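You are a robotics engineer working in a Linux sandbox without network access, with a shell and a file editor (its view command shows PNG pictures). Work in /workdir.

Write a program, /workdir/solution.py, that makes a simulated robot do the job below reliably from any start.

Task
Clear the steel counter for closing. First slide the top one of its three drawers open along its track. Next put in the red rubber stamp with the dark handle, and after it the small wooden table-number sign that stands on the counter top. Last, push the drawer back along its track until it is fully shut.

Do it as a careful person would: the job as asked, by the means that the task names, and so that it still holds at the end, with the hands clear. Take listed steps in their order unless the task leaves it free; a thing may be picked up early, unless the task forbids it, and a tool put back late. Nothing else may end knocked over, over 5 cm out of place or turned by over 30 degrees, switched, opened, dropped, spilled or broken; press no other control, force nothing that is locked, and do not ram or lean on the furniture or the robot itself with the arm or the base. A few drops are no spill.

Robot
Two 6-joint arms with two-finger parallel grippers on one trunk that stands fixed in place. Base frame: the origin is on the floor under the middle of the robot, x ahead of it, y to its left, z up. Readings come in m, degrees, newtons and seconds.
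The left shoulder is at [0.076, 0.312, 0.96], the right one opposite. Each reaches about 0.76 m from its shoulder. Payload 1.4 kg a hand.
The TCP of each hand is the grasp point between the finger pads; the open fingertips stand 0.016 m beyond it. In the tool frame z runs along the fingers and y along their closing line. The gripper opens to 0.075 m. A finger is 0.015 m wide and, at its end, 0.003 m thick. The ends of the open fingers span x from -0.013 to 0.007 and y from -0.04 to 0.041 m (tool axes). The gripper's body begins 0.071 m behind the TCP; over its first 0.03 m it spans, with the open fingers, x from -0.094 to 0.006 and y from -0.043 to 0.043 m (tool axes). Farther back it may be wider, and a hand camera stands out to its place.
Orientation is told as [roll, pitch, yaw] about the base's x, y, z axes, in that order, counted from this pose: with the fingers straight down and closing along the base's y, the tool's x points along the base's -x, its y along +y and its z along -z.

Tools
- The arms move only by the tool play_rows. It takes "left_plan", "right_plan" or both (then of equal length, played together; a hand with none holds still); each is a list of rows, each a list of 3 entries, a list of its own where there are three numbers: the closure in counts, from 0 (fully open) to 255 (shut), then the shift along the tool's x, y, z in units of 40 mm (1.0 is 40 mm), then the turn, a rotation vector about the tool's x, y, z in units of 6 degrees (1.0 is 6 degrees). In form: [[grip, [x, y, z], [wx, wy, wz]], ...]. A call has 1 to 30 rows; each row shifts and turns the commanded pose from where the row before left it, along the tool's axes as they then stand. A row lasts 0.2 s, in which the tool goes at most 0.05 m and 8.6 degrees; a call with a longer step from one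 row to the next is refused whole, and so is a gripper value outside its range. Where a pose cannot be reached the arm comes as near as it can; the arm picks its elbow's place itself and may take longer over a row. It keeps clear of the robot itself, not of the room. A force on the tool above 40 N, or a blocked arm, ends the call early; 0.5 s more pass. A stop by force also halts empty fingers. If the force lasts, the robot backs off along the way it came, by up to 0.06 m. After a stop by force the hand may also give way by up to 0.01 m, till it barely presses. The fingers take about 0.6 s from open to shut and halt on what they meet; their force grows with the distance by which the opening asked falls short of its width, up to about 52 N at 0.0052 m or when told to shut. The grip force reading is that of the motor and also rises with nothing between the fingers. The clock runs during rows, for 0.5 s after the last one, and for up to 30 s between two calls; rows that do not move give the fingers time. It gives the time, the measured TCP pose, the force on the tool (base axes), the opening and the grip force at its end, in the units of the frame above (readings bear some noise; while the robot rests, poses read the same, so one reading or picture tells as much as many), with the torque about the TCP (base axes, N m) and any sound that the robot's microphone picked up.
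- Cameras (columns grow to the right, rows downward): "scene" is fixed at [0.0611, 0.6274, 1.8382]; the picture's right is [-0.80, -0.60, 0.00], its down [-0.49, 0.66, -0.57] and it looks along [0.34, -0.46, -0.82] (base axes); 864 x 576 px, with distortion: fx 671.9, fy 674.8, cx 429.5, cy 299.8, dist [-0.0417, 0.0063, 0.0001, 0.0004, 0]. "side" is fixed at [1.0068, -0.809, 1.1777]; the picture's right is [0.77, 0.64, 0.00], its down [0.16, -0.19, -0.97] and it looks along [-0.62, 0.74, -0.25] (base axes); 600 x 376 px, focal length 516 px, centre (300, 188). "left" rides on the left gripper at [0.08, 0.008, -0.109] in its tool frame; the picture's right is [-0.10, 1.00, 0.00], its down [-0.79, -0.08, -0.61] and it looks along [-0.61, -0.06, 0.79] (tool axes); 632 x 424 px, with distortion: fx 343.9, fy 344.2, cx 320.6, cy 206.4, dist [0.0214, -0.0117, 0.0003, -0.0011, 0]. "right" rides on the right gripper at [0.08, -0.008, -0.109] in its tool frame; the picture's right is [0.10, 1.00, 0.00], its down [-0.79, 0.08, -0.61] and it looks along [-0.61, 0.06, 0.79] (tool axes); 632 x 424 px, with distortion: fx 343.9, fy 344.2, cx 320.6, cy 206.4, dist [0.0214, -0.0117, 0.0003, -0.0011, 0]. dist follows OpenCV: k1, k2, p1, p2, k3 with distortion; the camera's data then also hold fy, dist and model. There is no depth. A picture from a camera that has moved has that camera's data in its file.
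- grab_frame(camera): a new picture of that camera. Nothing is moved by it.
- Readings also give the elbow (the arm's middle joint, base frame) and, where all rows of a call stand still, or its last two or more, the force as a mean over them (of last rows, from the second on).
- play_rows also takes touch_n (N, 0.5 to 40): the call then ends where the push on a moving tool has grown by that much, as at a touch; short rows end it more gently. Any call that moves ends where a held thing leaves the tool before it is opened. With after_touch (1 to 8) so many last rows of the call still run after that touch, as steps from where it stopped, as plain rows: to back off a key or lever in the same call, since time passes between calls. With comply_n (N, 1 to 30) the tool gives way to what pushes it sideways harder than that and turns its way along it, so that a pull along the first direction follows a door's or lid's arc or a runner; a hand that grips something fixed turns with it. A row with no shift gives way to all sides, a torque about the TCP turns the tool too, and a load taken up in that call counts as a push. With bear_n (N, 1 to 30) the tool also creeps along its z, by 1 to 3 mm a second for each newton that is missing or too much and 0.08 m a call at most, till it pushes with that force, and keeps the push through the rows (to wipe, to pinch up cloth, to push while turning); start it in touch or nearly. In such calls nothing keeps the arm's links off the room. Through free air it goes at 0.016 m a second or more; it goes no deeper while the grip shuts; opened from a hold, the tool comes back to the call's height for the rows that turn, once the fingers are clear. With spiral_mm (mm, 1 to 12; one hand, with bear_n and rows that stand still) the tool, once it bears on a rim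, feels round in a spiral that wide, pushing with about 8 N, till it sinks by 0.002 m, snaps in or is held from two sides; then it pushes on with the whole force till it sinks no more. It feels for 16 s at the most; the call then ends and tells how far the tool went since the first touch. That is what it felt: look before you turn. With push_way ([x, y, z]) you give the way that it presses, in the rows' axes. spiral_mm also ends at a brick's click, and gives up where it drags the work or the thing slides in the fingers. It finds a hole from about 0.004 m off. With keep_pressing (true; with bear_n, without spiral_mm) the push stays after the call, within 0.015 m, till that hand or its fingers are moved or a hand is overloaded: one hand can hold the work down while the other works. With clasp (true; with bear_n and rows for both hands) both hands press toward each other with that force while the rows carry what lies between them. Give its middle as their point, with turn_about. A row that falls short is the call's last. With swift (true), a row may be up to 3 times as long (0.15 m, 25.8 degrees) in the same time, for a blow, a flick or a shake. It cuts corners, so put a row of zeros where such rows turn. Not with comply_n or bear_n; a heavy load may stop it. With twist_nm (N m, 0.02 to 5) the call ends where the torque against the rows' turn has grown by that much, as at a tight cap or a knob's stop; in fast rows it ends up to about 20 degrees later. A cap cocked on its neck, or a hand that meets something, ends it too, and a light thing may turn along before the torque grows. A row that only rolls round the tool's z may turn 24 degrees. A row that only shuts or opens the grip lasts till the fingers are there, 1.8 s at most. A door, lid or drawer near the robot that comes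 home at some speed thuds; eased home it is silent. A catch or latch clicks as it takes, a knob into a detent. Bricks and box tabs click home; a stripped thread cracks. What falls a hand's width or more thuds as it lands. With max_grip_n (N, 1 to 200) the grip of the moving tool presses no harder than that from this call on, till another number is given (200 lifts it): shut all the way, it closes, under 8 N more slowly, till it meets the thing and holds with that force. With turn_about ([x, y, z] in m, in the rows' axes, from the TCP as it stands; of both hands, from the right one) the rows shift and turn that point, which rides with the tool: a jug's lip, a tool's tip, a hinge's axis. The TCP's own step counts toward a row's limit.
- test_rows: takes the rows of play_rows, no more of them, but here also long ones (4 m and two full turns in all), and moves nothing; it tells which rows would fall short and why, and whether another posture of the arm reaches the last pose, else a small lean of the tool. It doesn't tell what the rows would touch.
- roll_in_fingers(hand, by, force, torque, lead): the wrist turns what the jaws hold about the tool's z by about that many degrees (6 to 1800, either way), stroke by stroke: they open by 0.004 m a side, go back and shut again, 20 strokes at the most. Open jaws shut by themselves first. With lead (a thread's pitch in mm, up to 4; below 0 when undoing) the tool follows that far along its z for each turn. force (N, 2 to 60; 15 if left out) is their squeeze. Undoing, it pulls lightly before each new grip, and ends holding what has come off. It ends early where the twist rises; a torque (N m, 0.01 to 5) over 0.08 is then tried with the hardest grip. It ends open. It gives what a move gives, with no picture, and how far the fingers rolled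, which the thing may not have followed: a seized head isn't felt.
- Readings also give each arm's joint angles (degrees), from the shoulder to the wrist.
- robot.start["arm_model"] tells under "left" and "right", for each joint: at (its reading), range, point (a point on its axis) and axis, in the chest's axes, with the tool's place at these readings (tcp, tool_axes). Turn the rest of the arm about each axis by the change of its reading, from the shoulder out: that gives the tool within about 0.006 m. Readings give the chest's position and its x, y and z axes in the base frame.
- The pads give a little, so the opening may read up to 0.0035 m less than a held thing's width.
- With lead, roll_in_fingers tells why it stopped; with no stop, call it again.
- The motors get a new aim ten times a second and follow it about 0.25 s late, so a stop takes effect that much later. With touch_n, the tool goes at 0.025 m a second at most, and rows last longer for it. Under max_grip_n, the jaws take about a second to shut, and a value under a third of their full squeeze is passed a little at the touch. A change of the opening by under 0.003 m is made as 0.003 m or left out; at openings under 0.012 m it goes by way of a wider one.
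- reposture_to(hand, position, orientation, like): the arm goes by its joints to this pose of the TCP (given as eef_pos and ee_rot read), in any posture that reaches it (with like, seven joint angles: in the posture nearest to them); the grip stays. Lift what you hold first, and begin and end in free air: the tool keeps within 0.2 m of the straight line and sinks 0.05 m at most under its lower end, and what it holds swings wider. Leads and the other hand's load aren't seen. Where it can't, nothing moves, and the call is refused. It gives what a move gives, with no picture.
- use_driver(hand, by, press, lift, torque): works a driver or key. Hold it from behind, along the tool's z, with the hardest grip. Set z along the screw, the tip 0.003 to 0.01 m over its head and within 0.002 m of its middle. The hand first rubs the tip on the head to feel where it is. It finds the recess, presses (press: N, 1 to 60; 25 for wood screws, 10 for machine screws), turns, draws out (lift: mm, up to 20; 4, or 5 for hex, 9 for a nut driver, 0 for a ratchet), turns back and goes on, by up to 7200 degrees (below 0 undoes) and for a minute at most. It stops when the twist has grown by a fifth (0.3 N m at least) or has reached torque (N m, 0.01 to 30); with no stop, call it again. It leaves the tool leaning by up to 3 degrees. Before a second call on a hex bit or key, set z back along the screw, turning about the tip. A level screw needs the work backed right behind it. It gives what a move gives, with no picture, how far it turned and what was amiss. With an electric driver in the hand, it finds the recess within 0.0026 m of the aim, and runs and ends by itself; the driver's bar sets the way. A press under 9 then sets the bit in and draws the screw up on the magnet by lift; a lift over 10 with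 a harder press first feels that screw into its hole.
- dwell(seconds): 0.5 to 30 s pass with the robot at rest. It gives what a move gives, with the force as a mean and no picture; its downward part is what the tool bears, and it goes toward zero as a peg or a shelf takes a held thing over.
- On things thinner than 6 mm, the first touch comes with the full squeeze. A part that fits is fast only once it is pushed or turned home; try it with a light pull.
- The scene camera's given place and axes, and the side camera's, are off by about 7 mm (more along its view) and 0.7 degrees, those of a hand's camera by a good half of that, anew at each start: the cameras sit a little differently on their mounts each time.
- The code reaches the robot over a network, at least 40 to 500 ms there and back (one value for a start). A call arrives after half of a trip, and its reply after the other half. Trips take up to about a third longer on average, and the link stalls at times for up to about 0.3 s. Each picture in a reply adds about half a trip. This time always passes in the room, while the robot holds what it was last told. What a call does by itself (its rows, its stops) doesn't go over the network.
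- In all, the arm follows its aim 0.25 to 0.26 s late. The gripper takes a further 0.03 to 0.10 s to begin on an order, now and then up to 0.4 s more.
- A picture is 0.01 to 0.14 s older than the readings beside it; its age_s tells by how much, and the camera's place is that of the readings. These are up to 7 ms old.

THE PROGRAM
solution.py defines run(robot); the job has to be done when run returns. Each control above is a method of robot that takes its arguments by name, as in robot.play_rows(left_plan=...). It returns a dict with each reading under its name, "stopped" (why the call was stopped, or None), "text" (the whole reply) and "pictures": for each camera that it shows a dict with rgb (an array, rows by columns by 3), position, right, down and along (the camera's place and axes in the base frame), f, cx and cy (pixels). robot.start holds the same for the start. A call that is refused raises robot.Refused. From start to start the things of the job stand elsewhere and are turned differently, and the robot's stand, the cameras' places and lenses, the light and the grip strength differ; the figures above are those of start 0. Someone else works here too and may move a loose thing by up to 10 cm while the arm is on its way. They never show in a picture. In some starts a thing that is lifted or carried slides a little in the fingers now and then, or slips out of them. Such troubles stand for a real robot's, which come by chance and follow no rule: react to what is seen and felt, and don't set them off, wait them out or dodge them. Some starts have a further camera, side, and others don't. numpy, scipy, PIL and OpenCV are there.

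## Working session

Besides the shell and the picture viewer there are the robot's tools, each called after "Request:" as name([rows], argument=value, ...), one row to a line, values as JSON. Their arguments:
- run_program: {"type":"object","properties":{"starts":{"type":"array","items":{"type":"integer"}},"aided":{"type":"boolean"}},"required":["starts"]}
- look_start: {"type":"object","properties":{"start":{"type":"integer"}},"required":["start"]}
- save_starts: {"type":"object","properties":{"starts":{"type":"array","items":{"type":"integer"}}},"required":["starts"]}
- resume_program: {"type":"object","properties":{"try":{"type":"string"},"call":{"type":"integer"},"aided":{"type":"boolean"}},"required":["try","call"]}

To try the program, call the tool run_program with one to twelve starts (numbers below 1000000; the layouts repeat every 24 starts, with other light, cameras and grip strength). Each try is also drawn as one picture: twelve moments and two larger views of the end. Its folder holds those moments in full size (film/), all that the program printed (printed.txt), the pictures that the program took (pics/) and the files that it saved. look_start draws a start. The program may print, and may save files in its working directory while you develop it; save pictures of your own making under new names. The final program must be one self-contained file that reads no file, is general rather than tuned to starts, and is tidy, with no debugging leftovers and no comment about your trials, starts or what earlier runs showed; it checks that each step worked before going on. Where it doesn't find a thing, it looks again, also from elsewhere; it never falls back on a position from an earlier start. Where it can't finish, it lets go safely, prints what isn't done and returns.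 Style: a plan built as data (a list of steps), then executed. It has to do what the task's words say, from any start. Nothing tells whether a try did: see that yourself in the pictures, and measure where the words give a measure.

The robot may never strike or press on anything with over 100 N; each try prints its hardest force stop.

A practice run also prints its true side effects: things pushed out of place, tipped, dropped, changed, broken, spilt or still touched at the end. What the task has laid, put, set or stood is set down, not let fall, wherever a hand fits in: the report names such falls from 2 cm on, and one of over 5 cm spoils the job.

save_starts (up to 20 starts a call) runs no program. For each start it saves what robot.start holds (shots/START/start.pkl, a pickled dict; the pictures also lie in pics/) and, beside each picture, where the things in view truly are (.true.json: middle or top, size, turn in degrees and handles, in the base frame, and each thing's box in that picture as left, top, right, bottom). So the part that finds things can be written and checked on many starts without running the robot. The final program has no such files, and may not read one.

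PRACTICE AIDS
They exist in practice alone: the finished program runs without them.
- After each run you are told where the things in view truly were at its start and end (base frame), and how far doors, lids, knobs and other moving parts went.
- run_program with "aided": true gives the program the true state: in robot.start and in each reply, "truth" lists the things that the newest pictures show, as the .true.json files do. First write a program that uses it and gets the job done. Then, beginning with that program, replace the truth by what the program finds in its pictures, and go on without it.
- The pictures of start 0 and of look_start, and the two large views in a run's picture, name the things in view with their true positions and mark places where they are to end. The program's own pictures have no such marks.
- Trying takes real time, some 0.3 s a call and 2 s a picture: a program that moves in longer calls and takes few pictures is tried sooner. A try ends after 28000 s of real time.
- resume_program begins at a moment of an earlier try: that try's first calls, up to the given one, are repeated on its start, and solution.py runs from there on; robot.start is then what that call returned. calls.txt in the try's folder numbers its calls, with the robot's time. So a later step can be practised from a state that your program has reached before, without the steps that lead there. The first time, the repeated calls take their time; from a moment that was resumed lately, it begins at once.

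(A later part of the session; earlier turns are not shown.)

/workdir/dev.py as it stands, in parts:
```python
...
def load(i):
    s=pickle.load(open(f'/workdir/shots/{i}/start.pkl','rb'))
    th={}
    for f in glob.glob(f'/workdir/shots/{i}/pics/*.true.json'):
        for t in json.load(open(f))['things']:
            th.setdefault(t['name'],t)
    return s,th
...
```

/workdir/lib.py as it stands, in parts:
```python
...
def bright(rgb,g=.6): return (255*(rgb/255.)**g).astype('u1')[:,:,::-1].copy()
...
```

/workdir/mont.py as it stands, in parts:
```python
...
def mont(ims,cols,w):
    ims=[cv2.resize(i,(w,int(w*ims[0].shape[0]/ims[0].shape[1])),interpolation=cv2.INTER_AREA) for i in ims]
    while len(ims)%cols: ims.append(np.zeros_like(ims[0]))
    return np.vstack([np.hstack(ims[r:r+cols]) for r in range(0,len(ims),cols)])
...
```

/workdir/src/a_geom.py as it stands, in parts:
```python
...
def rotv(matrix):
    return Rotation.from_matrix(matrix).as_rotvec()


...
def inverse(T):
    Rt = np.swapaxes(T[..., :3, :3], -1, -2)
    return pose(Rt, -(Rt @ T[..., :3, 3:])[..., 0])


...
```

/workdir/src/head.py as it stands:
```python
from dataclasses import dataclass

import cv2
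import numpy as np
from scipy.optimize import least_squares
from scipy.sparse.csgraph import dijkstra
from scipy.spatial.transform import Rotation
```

```bash
cd /workdir && cat dev.py mont.py && python -c "
from lib import *
F=pickle.load(open('fits.pkl','rb'))
for i,o in enumerate(F):
    T=o['T'];Tt=inverse(o['m'])@T
    print(i,o['s']['run'],o['s']['k'],o['s']['cam'],'q %.2f'%o['q'],'sl',o['sl'],((Tt-T)[:3,3]*1000).round(),np.degrees(rotv(Tt[:3,:3]@T[:3,:3].T)).round(1))
"
```

```text
import pickle, json, glob, numpy as np, cv2
def load(i):
    s=pickle.load(open(f'/workdir/shots/{i}/start.pkl','rb'))
    th={}
    for f in glob.glob(f'/workdir/shots/{i}/pics/*.true.json'):
        for t in json.load(open(f))['things']:
            th.setdefault(t['name'],t)
    return s,th
def cframe(th):
    d=th['top counter drawer']; a=np.array(d['axis'],float); a/=np.linalg.norm(a)
    v=-a; u=np.array([v[1],-v[0],0]); o=np.array(d['handles'][0],float)-a*d['now']; o[2]=0
    return o,np.stack([u,v,[0,0,1]],1)
def proj(p,X):
    R=np.stack([p['right'],p['down'],p['along']]); c=(X-p['position'])@R.T
    z=c[...,2]; x=c[...,0]/z; y=c[...,1]/z
    k1,k2,p1,p2,k3=p.get('dist',np.zeros(5)); r=x*x+y*y; g=1+r*(k1+r*(k2+r*k3))
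    xd=x*g+2*p1*x*y+p2*(r+2*x*x); yd=y*g+p1*(r+2*y*y)+2*p2*x*y
    u=p['f']*xd+p['cx']; v=p.get('fy',p['f'])*yd+p['cy']
    bad=(z<=0.01)|(r>3)
    return np.where(bad,-1e4,u),np.where(bad,-1e4,v)
def warp(p,X):
    u,v=proj(p,X); h,w=p['rgb'].shape[:2]
    return cv2.remap(p['rgb'],u.astype('f4'),v.astype('f4'),cv2.INTER_LINEAR),(u>0)&(u<w-1)&(v>0)&(v<h-1)
import pickle, cv2, numpy as np, sys
def mont(ims,cols,w):
    ims=[cv2.resize(i,(w,int(w*ims[0].shape[0]/ims[0].shape[1])),interpolation=cv2.INTER_AREA) for i in ims]
    while len(ims)%cols: ims.append(np.zeros_like(ims[0]))
    return np.vstack([np.hstack(ims[r:r+cols]) for r in range(0,len(ims),cols)])
if __name__=='__main__':
    for k in range(2):
        ims=[]
        for i in range(12*k,12*k+12):
            s=pickle.load(open(f'shots/{i}/start.pkl','rb'))
            im=s['pictures']['scene']['rgb'][:,:,::-1].copy()
            cv2.putText(im,str(i),(10,40),0,1.3,(0,255,255),3)
            ims.append(im)
        cv2.imwrite(f'view/scene{k}.png',mont(ims,3,640))
0 003_start1 0 right q 0.31 sl 0.0 [-18. -27. -13.] [ 5.6 -2.7  1.4]
1 003_start1 0 left q 0.33 sl 0.0 [-10.  23.  22.] [ 1.8 -0.4  3.2]
2 003_start1 5 right q 0.32 sl 0.0 [-12.   2.   5.] [ 0.8 -3.3  0.7]
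3 003_start1 7 right q 0.31 sl 0.0 [-8. -1.  3.] [ 1.1 -2.7  1.1]
4 003_start1 9 right q 0.29 sl 0.0 [-5. -0.  4.] [ 0.2 -2.5  1.5]
5 003_start1 11 right q 0.25 sl 0.0 [-7. -0.  4.] [ 0.3 -2.4  1.1]
6 003_start1 16 right q 0.25 sl 0.0 [-12.  -9.   0.] [ 0.8 -2.3  2. ]
7 003_start1 20 right q 0.23 sl 0.0 [-5. -2.  3.] [ 0.3 -1.9  1.5]
8 003_start1 27 right q 0.31 sl 0.2659 [-12.  -4.   3.] [ 3.8 -2.3  2. ]
9 003_start1 31 right q 0.25 sl 0.2659 [-16.   1.   7.] [ 0.8 -3.7  0.4]
10 003_start1 33 left q 0.33 sl 0.2659 [-11.  16.  22.] [ 2.4 -0.6  3.7]
11 003_start1 35 left q 0.35 sl 0.2659 [-16.  15.  20.] [ 1.8 -0.9  3.3]
12 003_start1 37 left q 0.13 sl 0.2659 [-8. -9. -2.] [ 2.4 -4.1  4.2]
13 003_start1 39 left q 0.26 sl 0.2659 [ 1. -0. -2.] [ 0.1 -0.4  2.9]
14 003_start1 41 left q 0.25 sl 0.2659 [-4. 29. 39.] [ 0.1 -1.   3.6]
15 004_start16 0 right q 0.26 sl 0.0 [-9.  1.  7.] [ 2.2 -1.2 -1.4]
16 004_start16 0 left q 0.15 sl 0.0 [-10. -10.   1.] [-1.6 -0.6 -0.2]
17 004_start16 2 right q 0.32 sl 0.0 [10.  4.  9.] [ 0.7  0.2 -0.3]
18 004_start16 4 right q 0.31 sl 0.0 [-3.  8.  4.] [ 2.1 -1.4 -1.7]
19 004_start16 6 right q 0.28 sl 0.0 [-22.   8.   4.] [ 2.3 -3.1 -3.4]
20 004_start16 10 right q 0.22 sl 0.0 [-10.   9.   7.] [ 1.4 -1.5 -2. ]
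21 004_start16 12 right q 0.22 sl 0.0 [-1. 16. 10.] [-0.9  2.6  0.4]
22 004_start16 25 right q 0.26 sl 0.2164 [-1.  8.  3.] [ 1.5 -1.6 -2. ]
23 004_start16 28 left q 0.29 sl 0.2164 [-15.   6.  21.] [-4.1  1.8 -0.8]
24 004_start16 30 left q 0.26 sl 0.2163 [-31. -20.  44.] [ 1.1 -5.4 -0.8]
25 004_start16 32 left q 0.36 sl 0.2163 [20. 26. 38.] [-0.8 -1.2  0.1]
26 004_start16 34 left q 0.33 sl 0.2163 [ 13. -45.  36.] [12.7  3.1  2. ]
27 004_start16 36 left q 0.40 sl 0.2163 [-14. -13.  24.] [-1.2  1.6 -0.3]
28 004_start16 38 left q 0.33 sl 0.2163 [20. 23. 41.] [-0.  -0.2  0.3]
29 004_start16 40 left q 0.39 sl 0.2163 [ -4.   5. -13.] [ 5.4 -3.4  0.9]
30 004_start16 43 left q 0.29 sl 0.2162 [ 5.  5. -9.] [-2.9  5.9  0.4]
31 004_start11 0 right q 0.36 sl 0.0 [-2.  1.  6.] [ 1.6  5.7 -1.2]
32 004_start11 0 left q 0.46 sl 0.0 [ 8.  1. -2.] [ 0.3 -1.8 -1. ]
33 004_start11 2 right q 0.28 sl 0.0 [  3.  -1. -10.] [-5.5  7.5 -1.7]
34 004_start11 4 right q 0.34 sl 0.0 [  5. -19. -23.] [-4.1  6.6 -0.3]
35 004_start11 6 right q 0.27 sl 0.0 [ 23.  -8. -35.] [-4.3  6.2  0.3]
36 004_start11 11 right q 0.28 sl 0.0 [ 20.  -9. -26.] [-10.3   6.1   0.9]
37 004_start11 13 right q 0.22 sl 0.0 [11. 12.  6.] [-2.5  5.9  2.2]
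38 004_start11 18 right q 0.34 sl 0.0 [18.  5. -9.] [0.  8.  0.1]
39 004_start11 21 left q 0.39 sl 0.0 [ 9.  6. 35.] [-0.6  0.3 -1.2]
40 004_start11 23 left q 0.32 sl 0.0 [-13.   1.  18.] [-2.1 -5.  -0.9]
41 004_start11 25 left q 0.23 sl 0.0 [15. 11. 31.] [-0.1 -1.8 -1.1]
42 004_start11 27 left q 0.33 sl 0.0 [-30.   0.  39.] [ 1.2 -4.1 -0.3]
43 004_start11 29 left q 0.35 sl 0.0 [-3. -3. 52.] [ 0.8 -1.8 -0.3]
44 004_start11 31 left q 0.23 sl 0.0 [-13.  10.  55.] [ 3.9 -2.2 -0.3]
45 004_start11 33 left q 0.32 sl 0.0 [  5. -25.  10.] [ 1.3  0.1 -0.9]
46 004_start11 36 left q 0.30 sl 0.0 [-4.  3.  3.] [ 0.  -2.5 -1.2]
47 004_start14 0 right q 0.29 sl 0.0 [ 5.  5. -0.] [ 0.6 -2.2  0.7]
48 004_start14 0 left q 0.33 sl 0.0 [ 3. -5.  1.] [ 0.5 -1.5  0.9]
49 004_start14 2 right q 0.31 sl 0.0 [-6.  2.  4.] [ 0.1 -3.3  0. ]
50 004_start14 4 right q 0.30 sl 0.0 [-1.  5.  7.] [-0.3 -2.   0.5]
51 004_start14 6 right q 0.31 sl 0.0 [-1.  3.  6.] [-0.3 -2.6  0.5]
52 004_start14 10 right q 0.25 sl 0.0 [2. 3. 7.] [-0.8 -2.2  0.5]
53 004_start14 15 right q 0.21 sl 0.0 [-0.  3.  8.] [-1.2 -1.8  1.5]
54 004_start14 20 right q 0.28 sl 0.2815 [-18.   0.   1.] [-0.7 -3.1 -0.2]
55 004_start14 23 left q 0.27 sl 0.2815 [ 5.  1. -2.] [ 0.2 -0.4  0.7]
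56 004_start14 25 left q 0.30 sl 0.2815 [ 4.  0. 39.] [-2.2  1.7  0.3]
57 004_start14 27 left q 0.25 sl 0.2815 [19. 26. 62.] [-0.5  0.8  1. ]
58 004_start14 29 left q 0.31 sl 0.2815 [-3. -8. -6.] [-0.4 -0.6  0.7]
59 004_start14 31 left q 0.27 sl 0.2815 [-26. -27.  21.] [ 1.  -1.6  0.6]
60 004_start14 33 left q 0.27 sl 0.2815 [17. 34. 15.] [-4.5  0.4 -0.4]
61 004_start14 35 left q 0.31 sl 0.2815 [ 5. -6. -8.] [ 2.  -2.6  1.5]
62 004_start14 37 left q 0.21 sl 0.2815 [10.  5. 34.] [-1.2 -0.4  1.3]
63 004_start3 0 right q 0.29 sl 0.0 [-18. -17.  11.] [ 1.8 -0.7 -2.2]
64 004_start3 0 left q 0.39 sl 0.0 [12. 26. -7.] [-3.3 -3.5 -3.2]
65 004_start3 2 right q 0.34 sl 0.0 [-3.  3.  4.] [-0.5  0.9 -1.3]
66 004_start3 4 right q 0.35 sl 0.0 [-1.  4.  2.] [-0.1  0.8 -1.1]
67 004_start3 6 right q 0.29 sl 0.0 [-10.   2.   4.] [ 0.7  0.7 -0.2]
68 004_start3 10 right q 0.24 sl 0.0 [-16.  -6.   1.] [ 1.5  0.6 -0.5]
69 004_start3 12 right q 0.25 sl 0.0 [-15.  -4.   1.] [ 1.6  0.9 -0.6]
70 004_start3 17 right q 0.26 sl 0.3589 [-23.  -2.  -0.] [ 3.4 -1.  -1.6]
71 004_start3 20 left q 0.37 sl 0.3589 [13. -8.  3.] [-2.2  0.2 -1.5]
72 004_start3 22 left q 0.20 sl 0.3589 [  1. -11.   7.] [-0.3 -1.5 -1.7]
73 004_start3 24 left q 0.08 sl 0.3589 [ 9. -0.  2.] [-0.7 -0.3 -1.1]
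74 004_start3 26 left q 0.26 sl 0.3589 [ 1. 13. 26.] [ 0.9 -0.7 -1.6]
75 004_start3 28 left q 0.38 sl 0.3589 [  0. -13.  27.] [-3.6 -2.3 -1.1]
76 004_start3 30 left q 0.36 sl 0.3589 [ 0. 41. 32.] [-2.2 -4.2 -0.7]
77 004_start3 32 left q 0.23 sl 0.3589 [-8. -4.  9.] [-1.8 -1.5 -2.6]
78 004_start3 34 left q 0.25 sl 0.3589 [ -9. -22.   4.] [ 3.6 -3.9 -2.4]
```

View /workdir/start0/pics/000_scene.png

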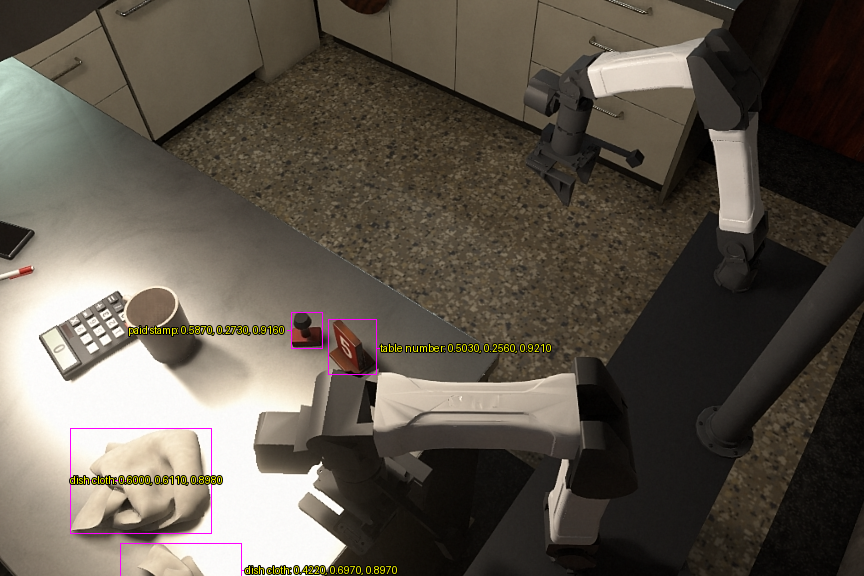

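```bash
cd /workdir && python -c "
from lib import *
I=pickle.load(open('ims.pkl','rb'))
cv2.imwrite('view/a.png',mont([I[i] for i in (2,3,5,8,9,10,33,35,38)],3,632))
cv2.imwrite('view/b.png',mont([I[i] for i in (11,14,23,25,29,43,55,57,71)],3,632))
"
```

```text
(no output)
```

View /workdir/view/a.png

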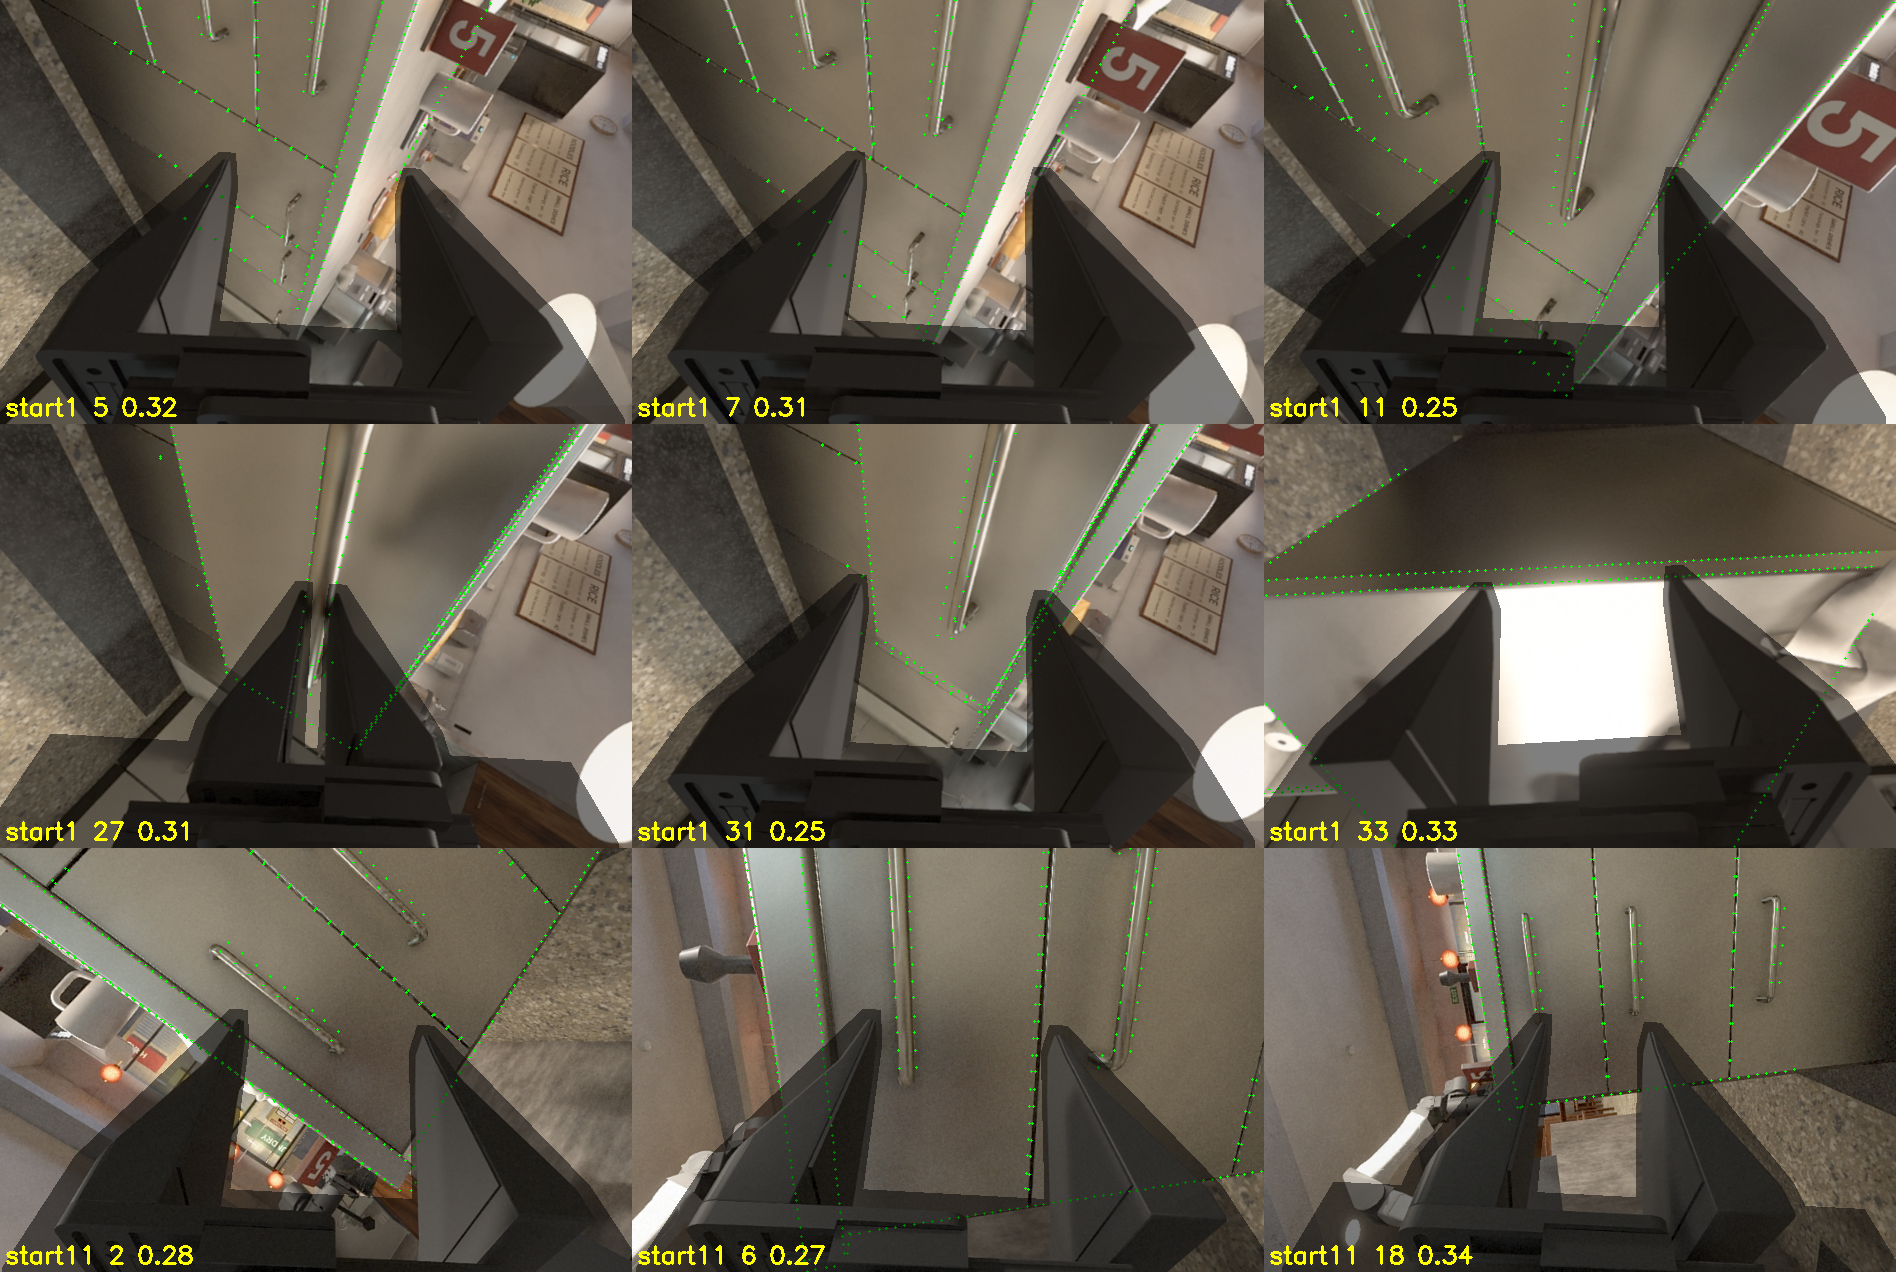

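View /workdir/view/b.png

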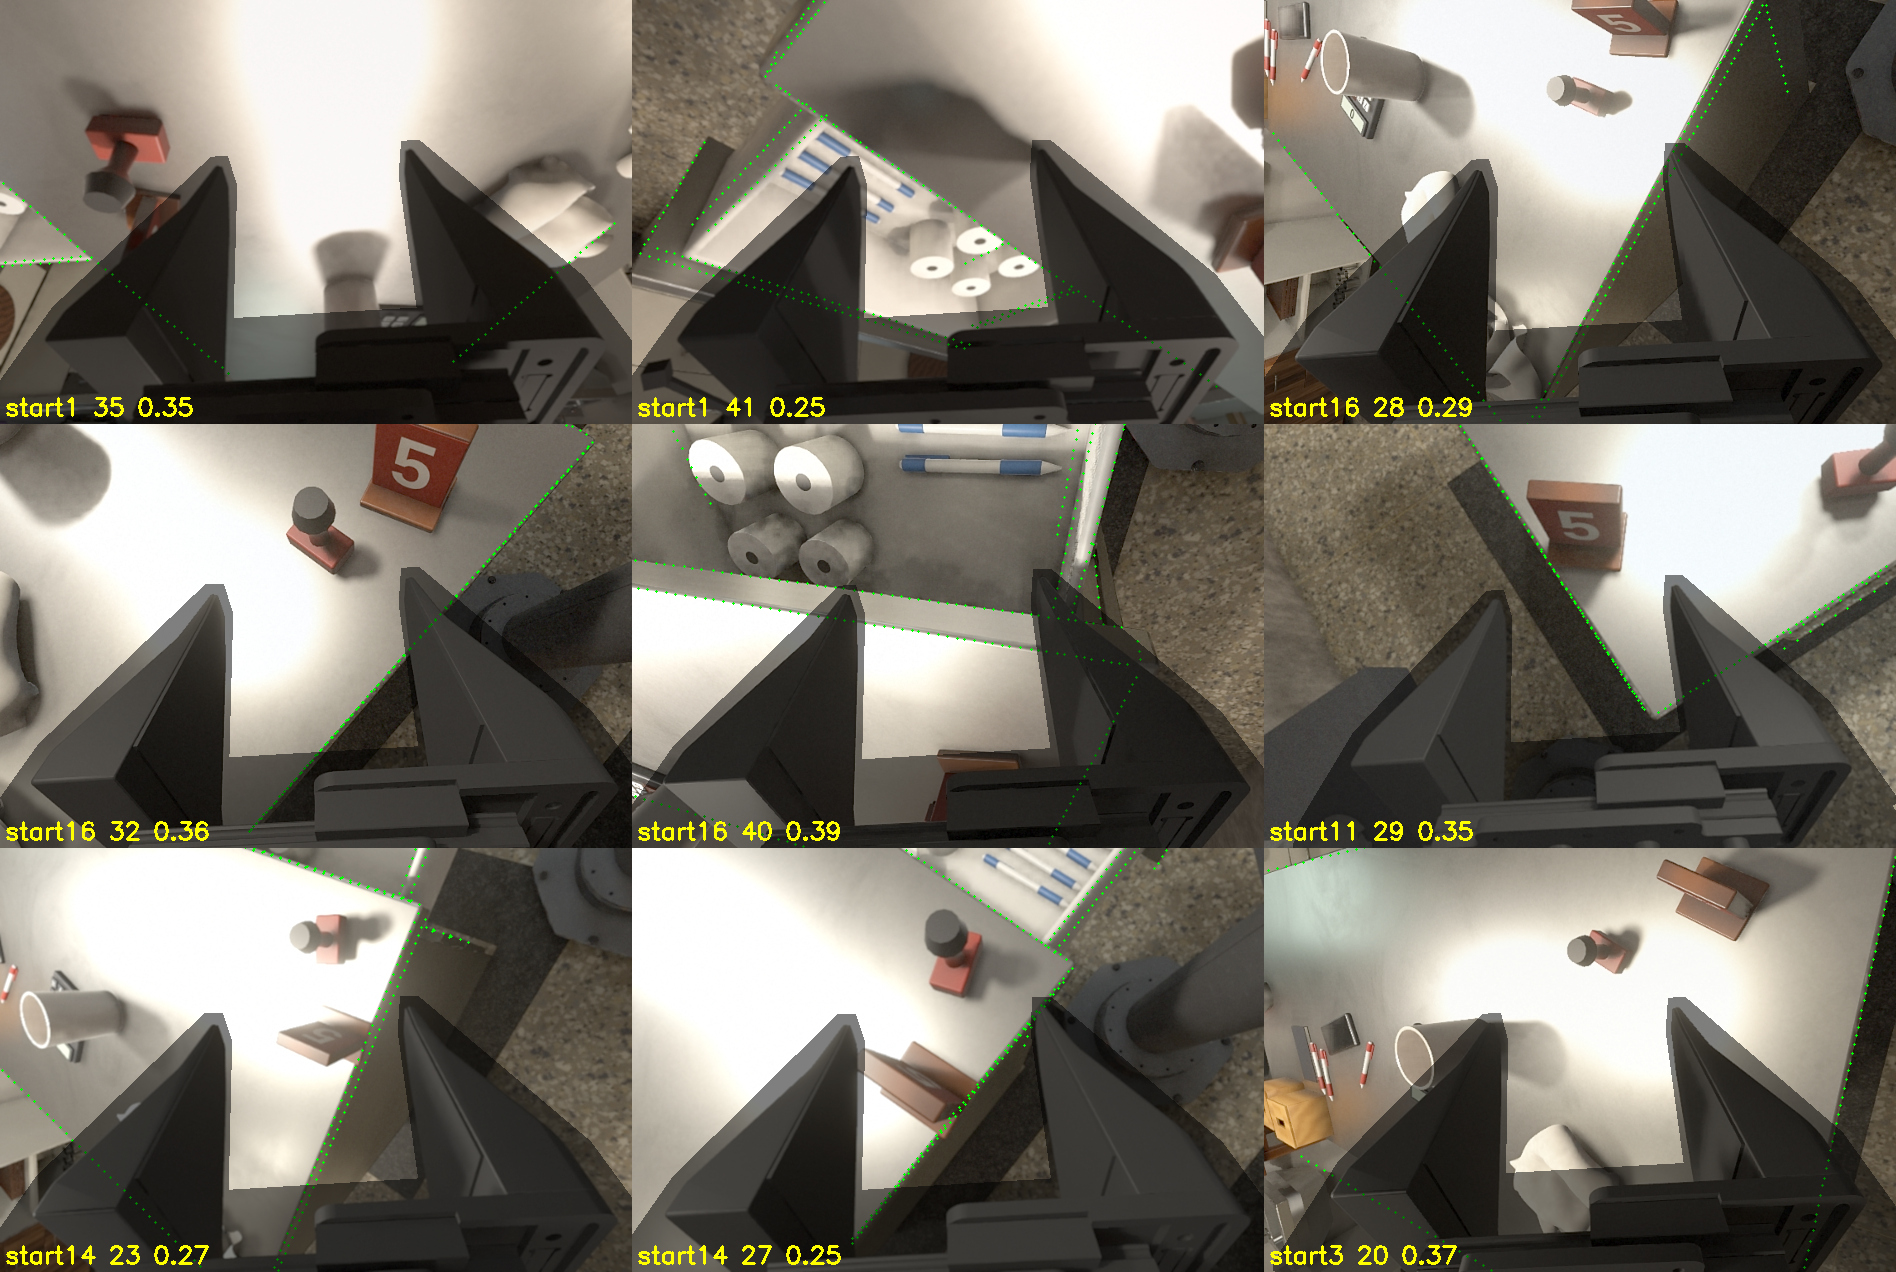

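```bash
cd /workdir && python -c "
from lib import *
s,th=load(1)
for k,t in th.items(): print(t)
print(s['arm_model']['right'])
print([k for k in s])
F=pickle.load(open('fits.pkl','rb'))
ims=[]
for i in (4,35,51,67):
    im=bright(F[i]['s']['p']['rgb'],.8); ims.append(cv2.resize(im,None,fx=1.5,fy=1.5,interpolation=cv2.INTER_CUBIC))
cv2.imwrite('view/a.png',mont(ims,2,948))
"
```

```text
{'name': 'top counter drawer', 'centre': [0.551, 0.343, 0.744], 'handles': [[0.551, 0.083, 0.795]], 'moves': 'slides', 'axis': [0.0, -1.0, 0.0], 'now': 0.0, 'shut_open': [0.0, 0.46], 'box': [328, 213, 447, 374]}
{'name': 'paid stamp', 'centre': [0.455, 0.244, 0.916], 'size': [0.048, 0.03, 0.072], 'yaw': -100.0, 'tilt': 0, 'foot_top_z': [0.88, 0.952], 'box': [393, 173, 415, 206]}
{'name': 'table number', 'centre': [0.555, 0.216, 0.921], 'size': [0.064, 0.05, 0.083], 'yaw': 160.0, 'tilt': 0, 'foot_top_z': [0.88, 0.963], 'box': [405, 180, 437, 227]}
{'name': 'dish cloth', 'centre': [0.422, 0.697, 0.897], 'corners': [[0.365, 0.642, 0.909], [0.526, 0.653, 0.894], [0.523, 0.757, 0.881], [0.3, 0.736, 0.89]], 'top_z': 0.937, 'own_corners': [[0.524, 0.687, 0.891], [0.406, 0.666, 0.881], [0.311, 0.737, 0.881], [0.523, 0.757, 0.881]], 'lies_open': 0.34, 'box': [510, 154, 589, 184]}
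{'at': [0.31, 26.82, 0.0, 93.29, 59.92, 90.33, -0.27], 'range': [[-148.0, 173.0], [-88.0, 118.0], [0.0, 0.0], [2.0, 175.0], [-88.0, 88.0], [2.0, 178.0], [-118.0, 118.0]], 'point': [[0.06, -0.3, -0.0409], [0.08, -0.2999, 0.0], [0.08, -0.2999, 0.0], [0.1991, -0.2992, 0.2356], [0.4412, -0.2979, 0.1646], [0.4806, -0.2977, 0.0906], [0.4411, -0.2981, 0.0553]], 'axis': [[0.0, 0.0, 1.0], [-0.0054, 1.0, 0.0], [0.0, 0.0, 0.0], [-0.0054, 1.0, 0.0], [-0.0054, 1.0, 0.0], [-1.0, -0.0054, 0.0004], [-0.0004, -0.0057, -1.0]], 'slides': [False, False, False, False, False, False, False], 'tcp': [0.3971, -0.2993, -0.0757], 'tool_axes': [[-1.0, -0.0102, 0.0005], [-0.0102, 0.9999, -0.0057], [-0.0004, -0.0057, -1.0]]}
['stopped', 'text', 'time', 'left_eef_pos', 'left_ee_rot', 'left_ft_force', 'left_wrist_torque', 'left_opening', 'left_grasp_force', 'left_joint angles', 'left_elbow', 'right_eef_pos', 'right_ee_rot', 'right_ft_force', 'right_wrist_torque', 'right_opening', 'right_grasp_force', 'right_joint angles', 'right_elbow', 'chest position', 'chest axes', 'pictures', 'arm_model']
```

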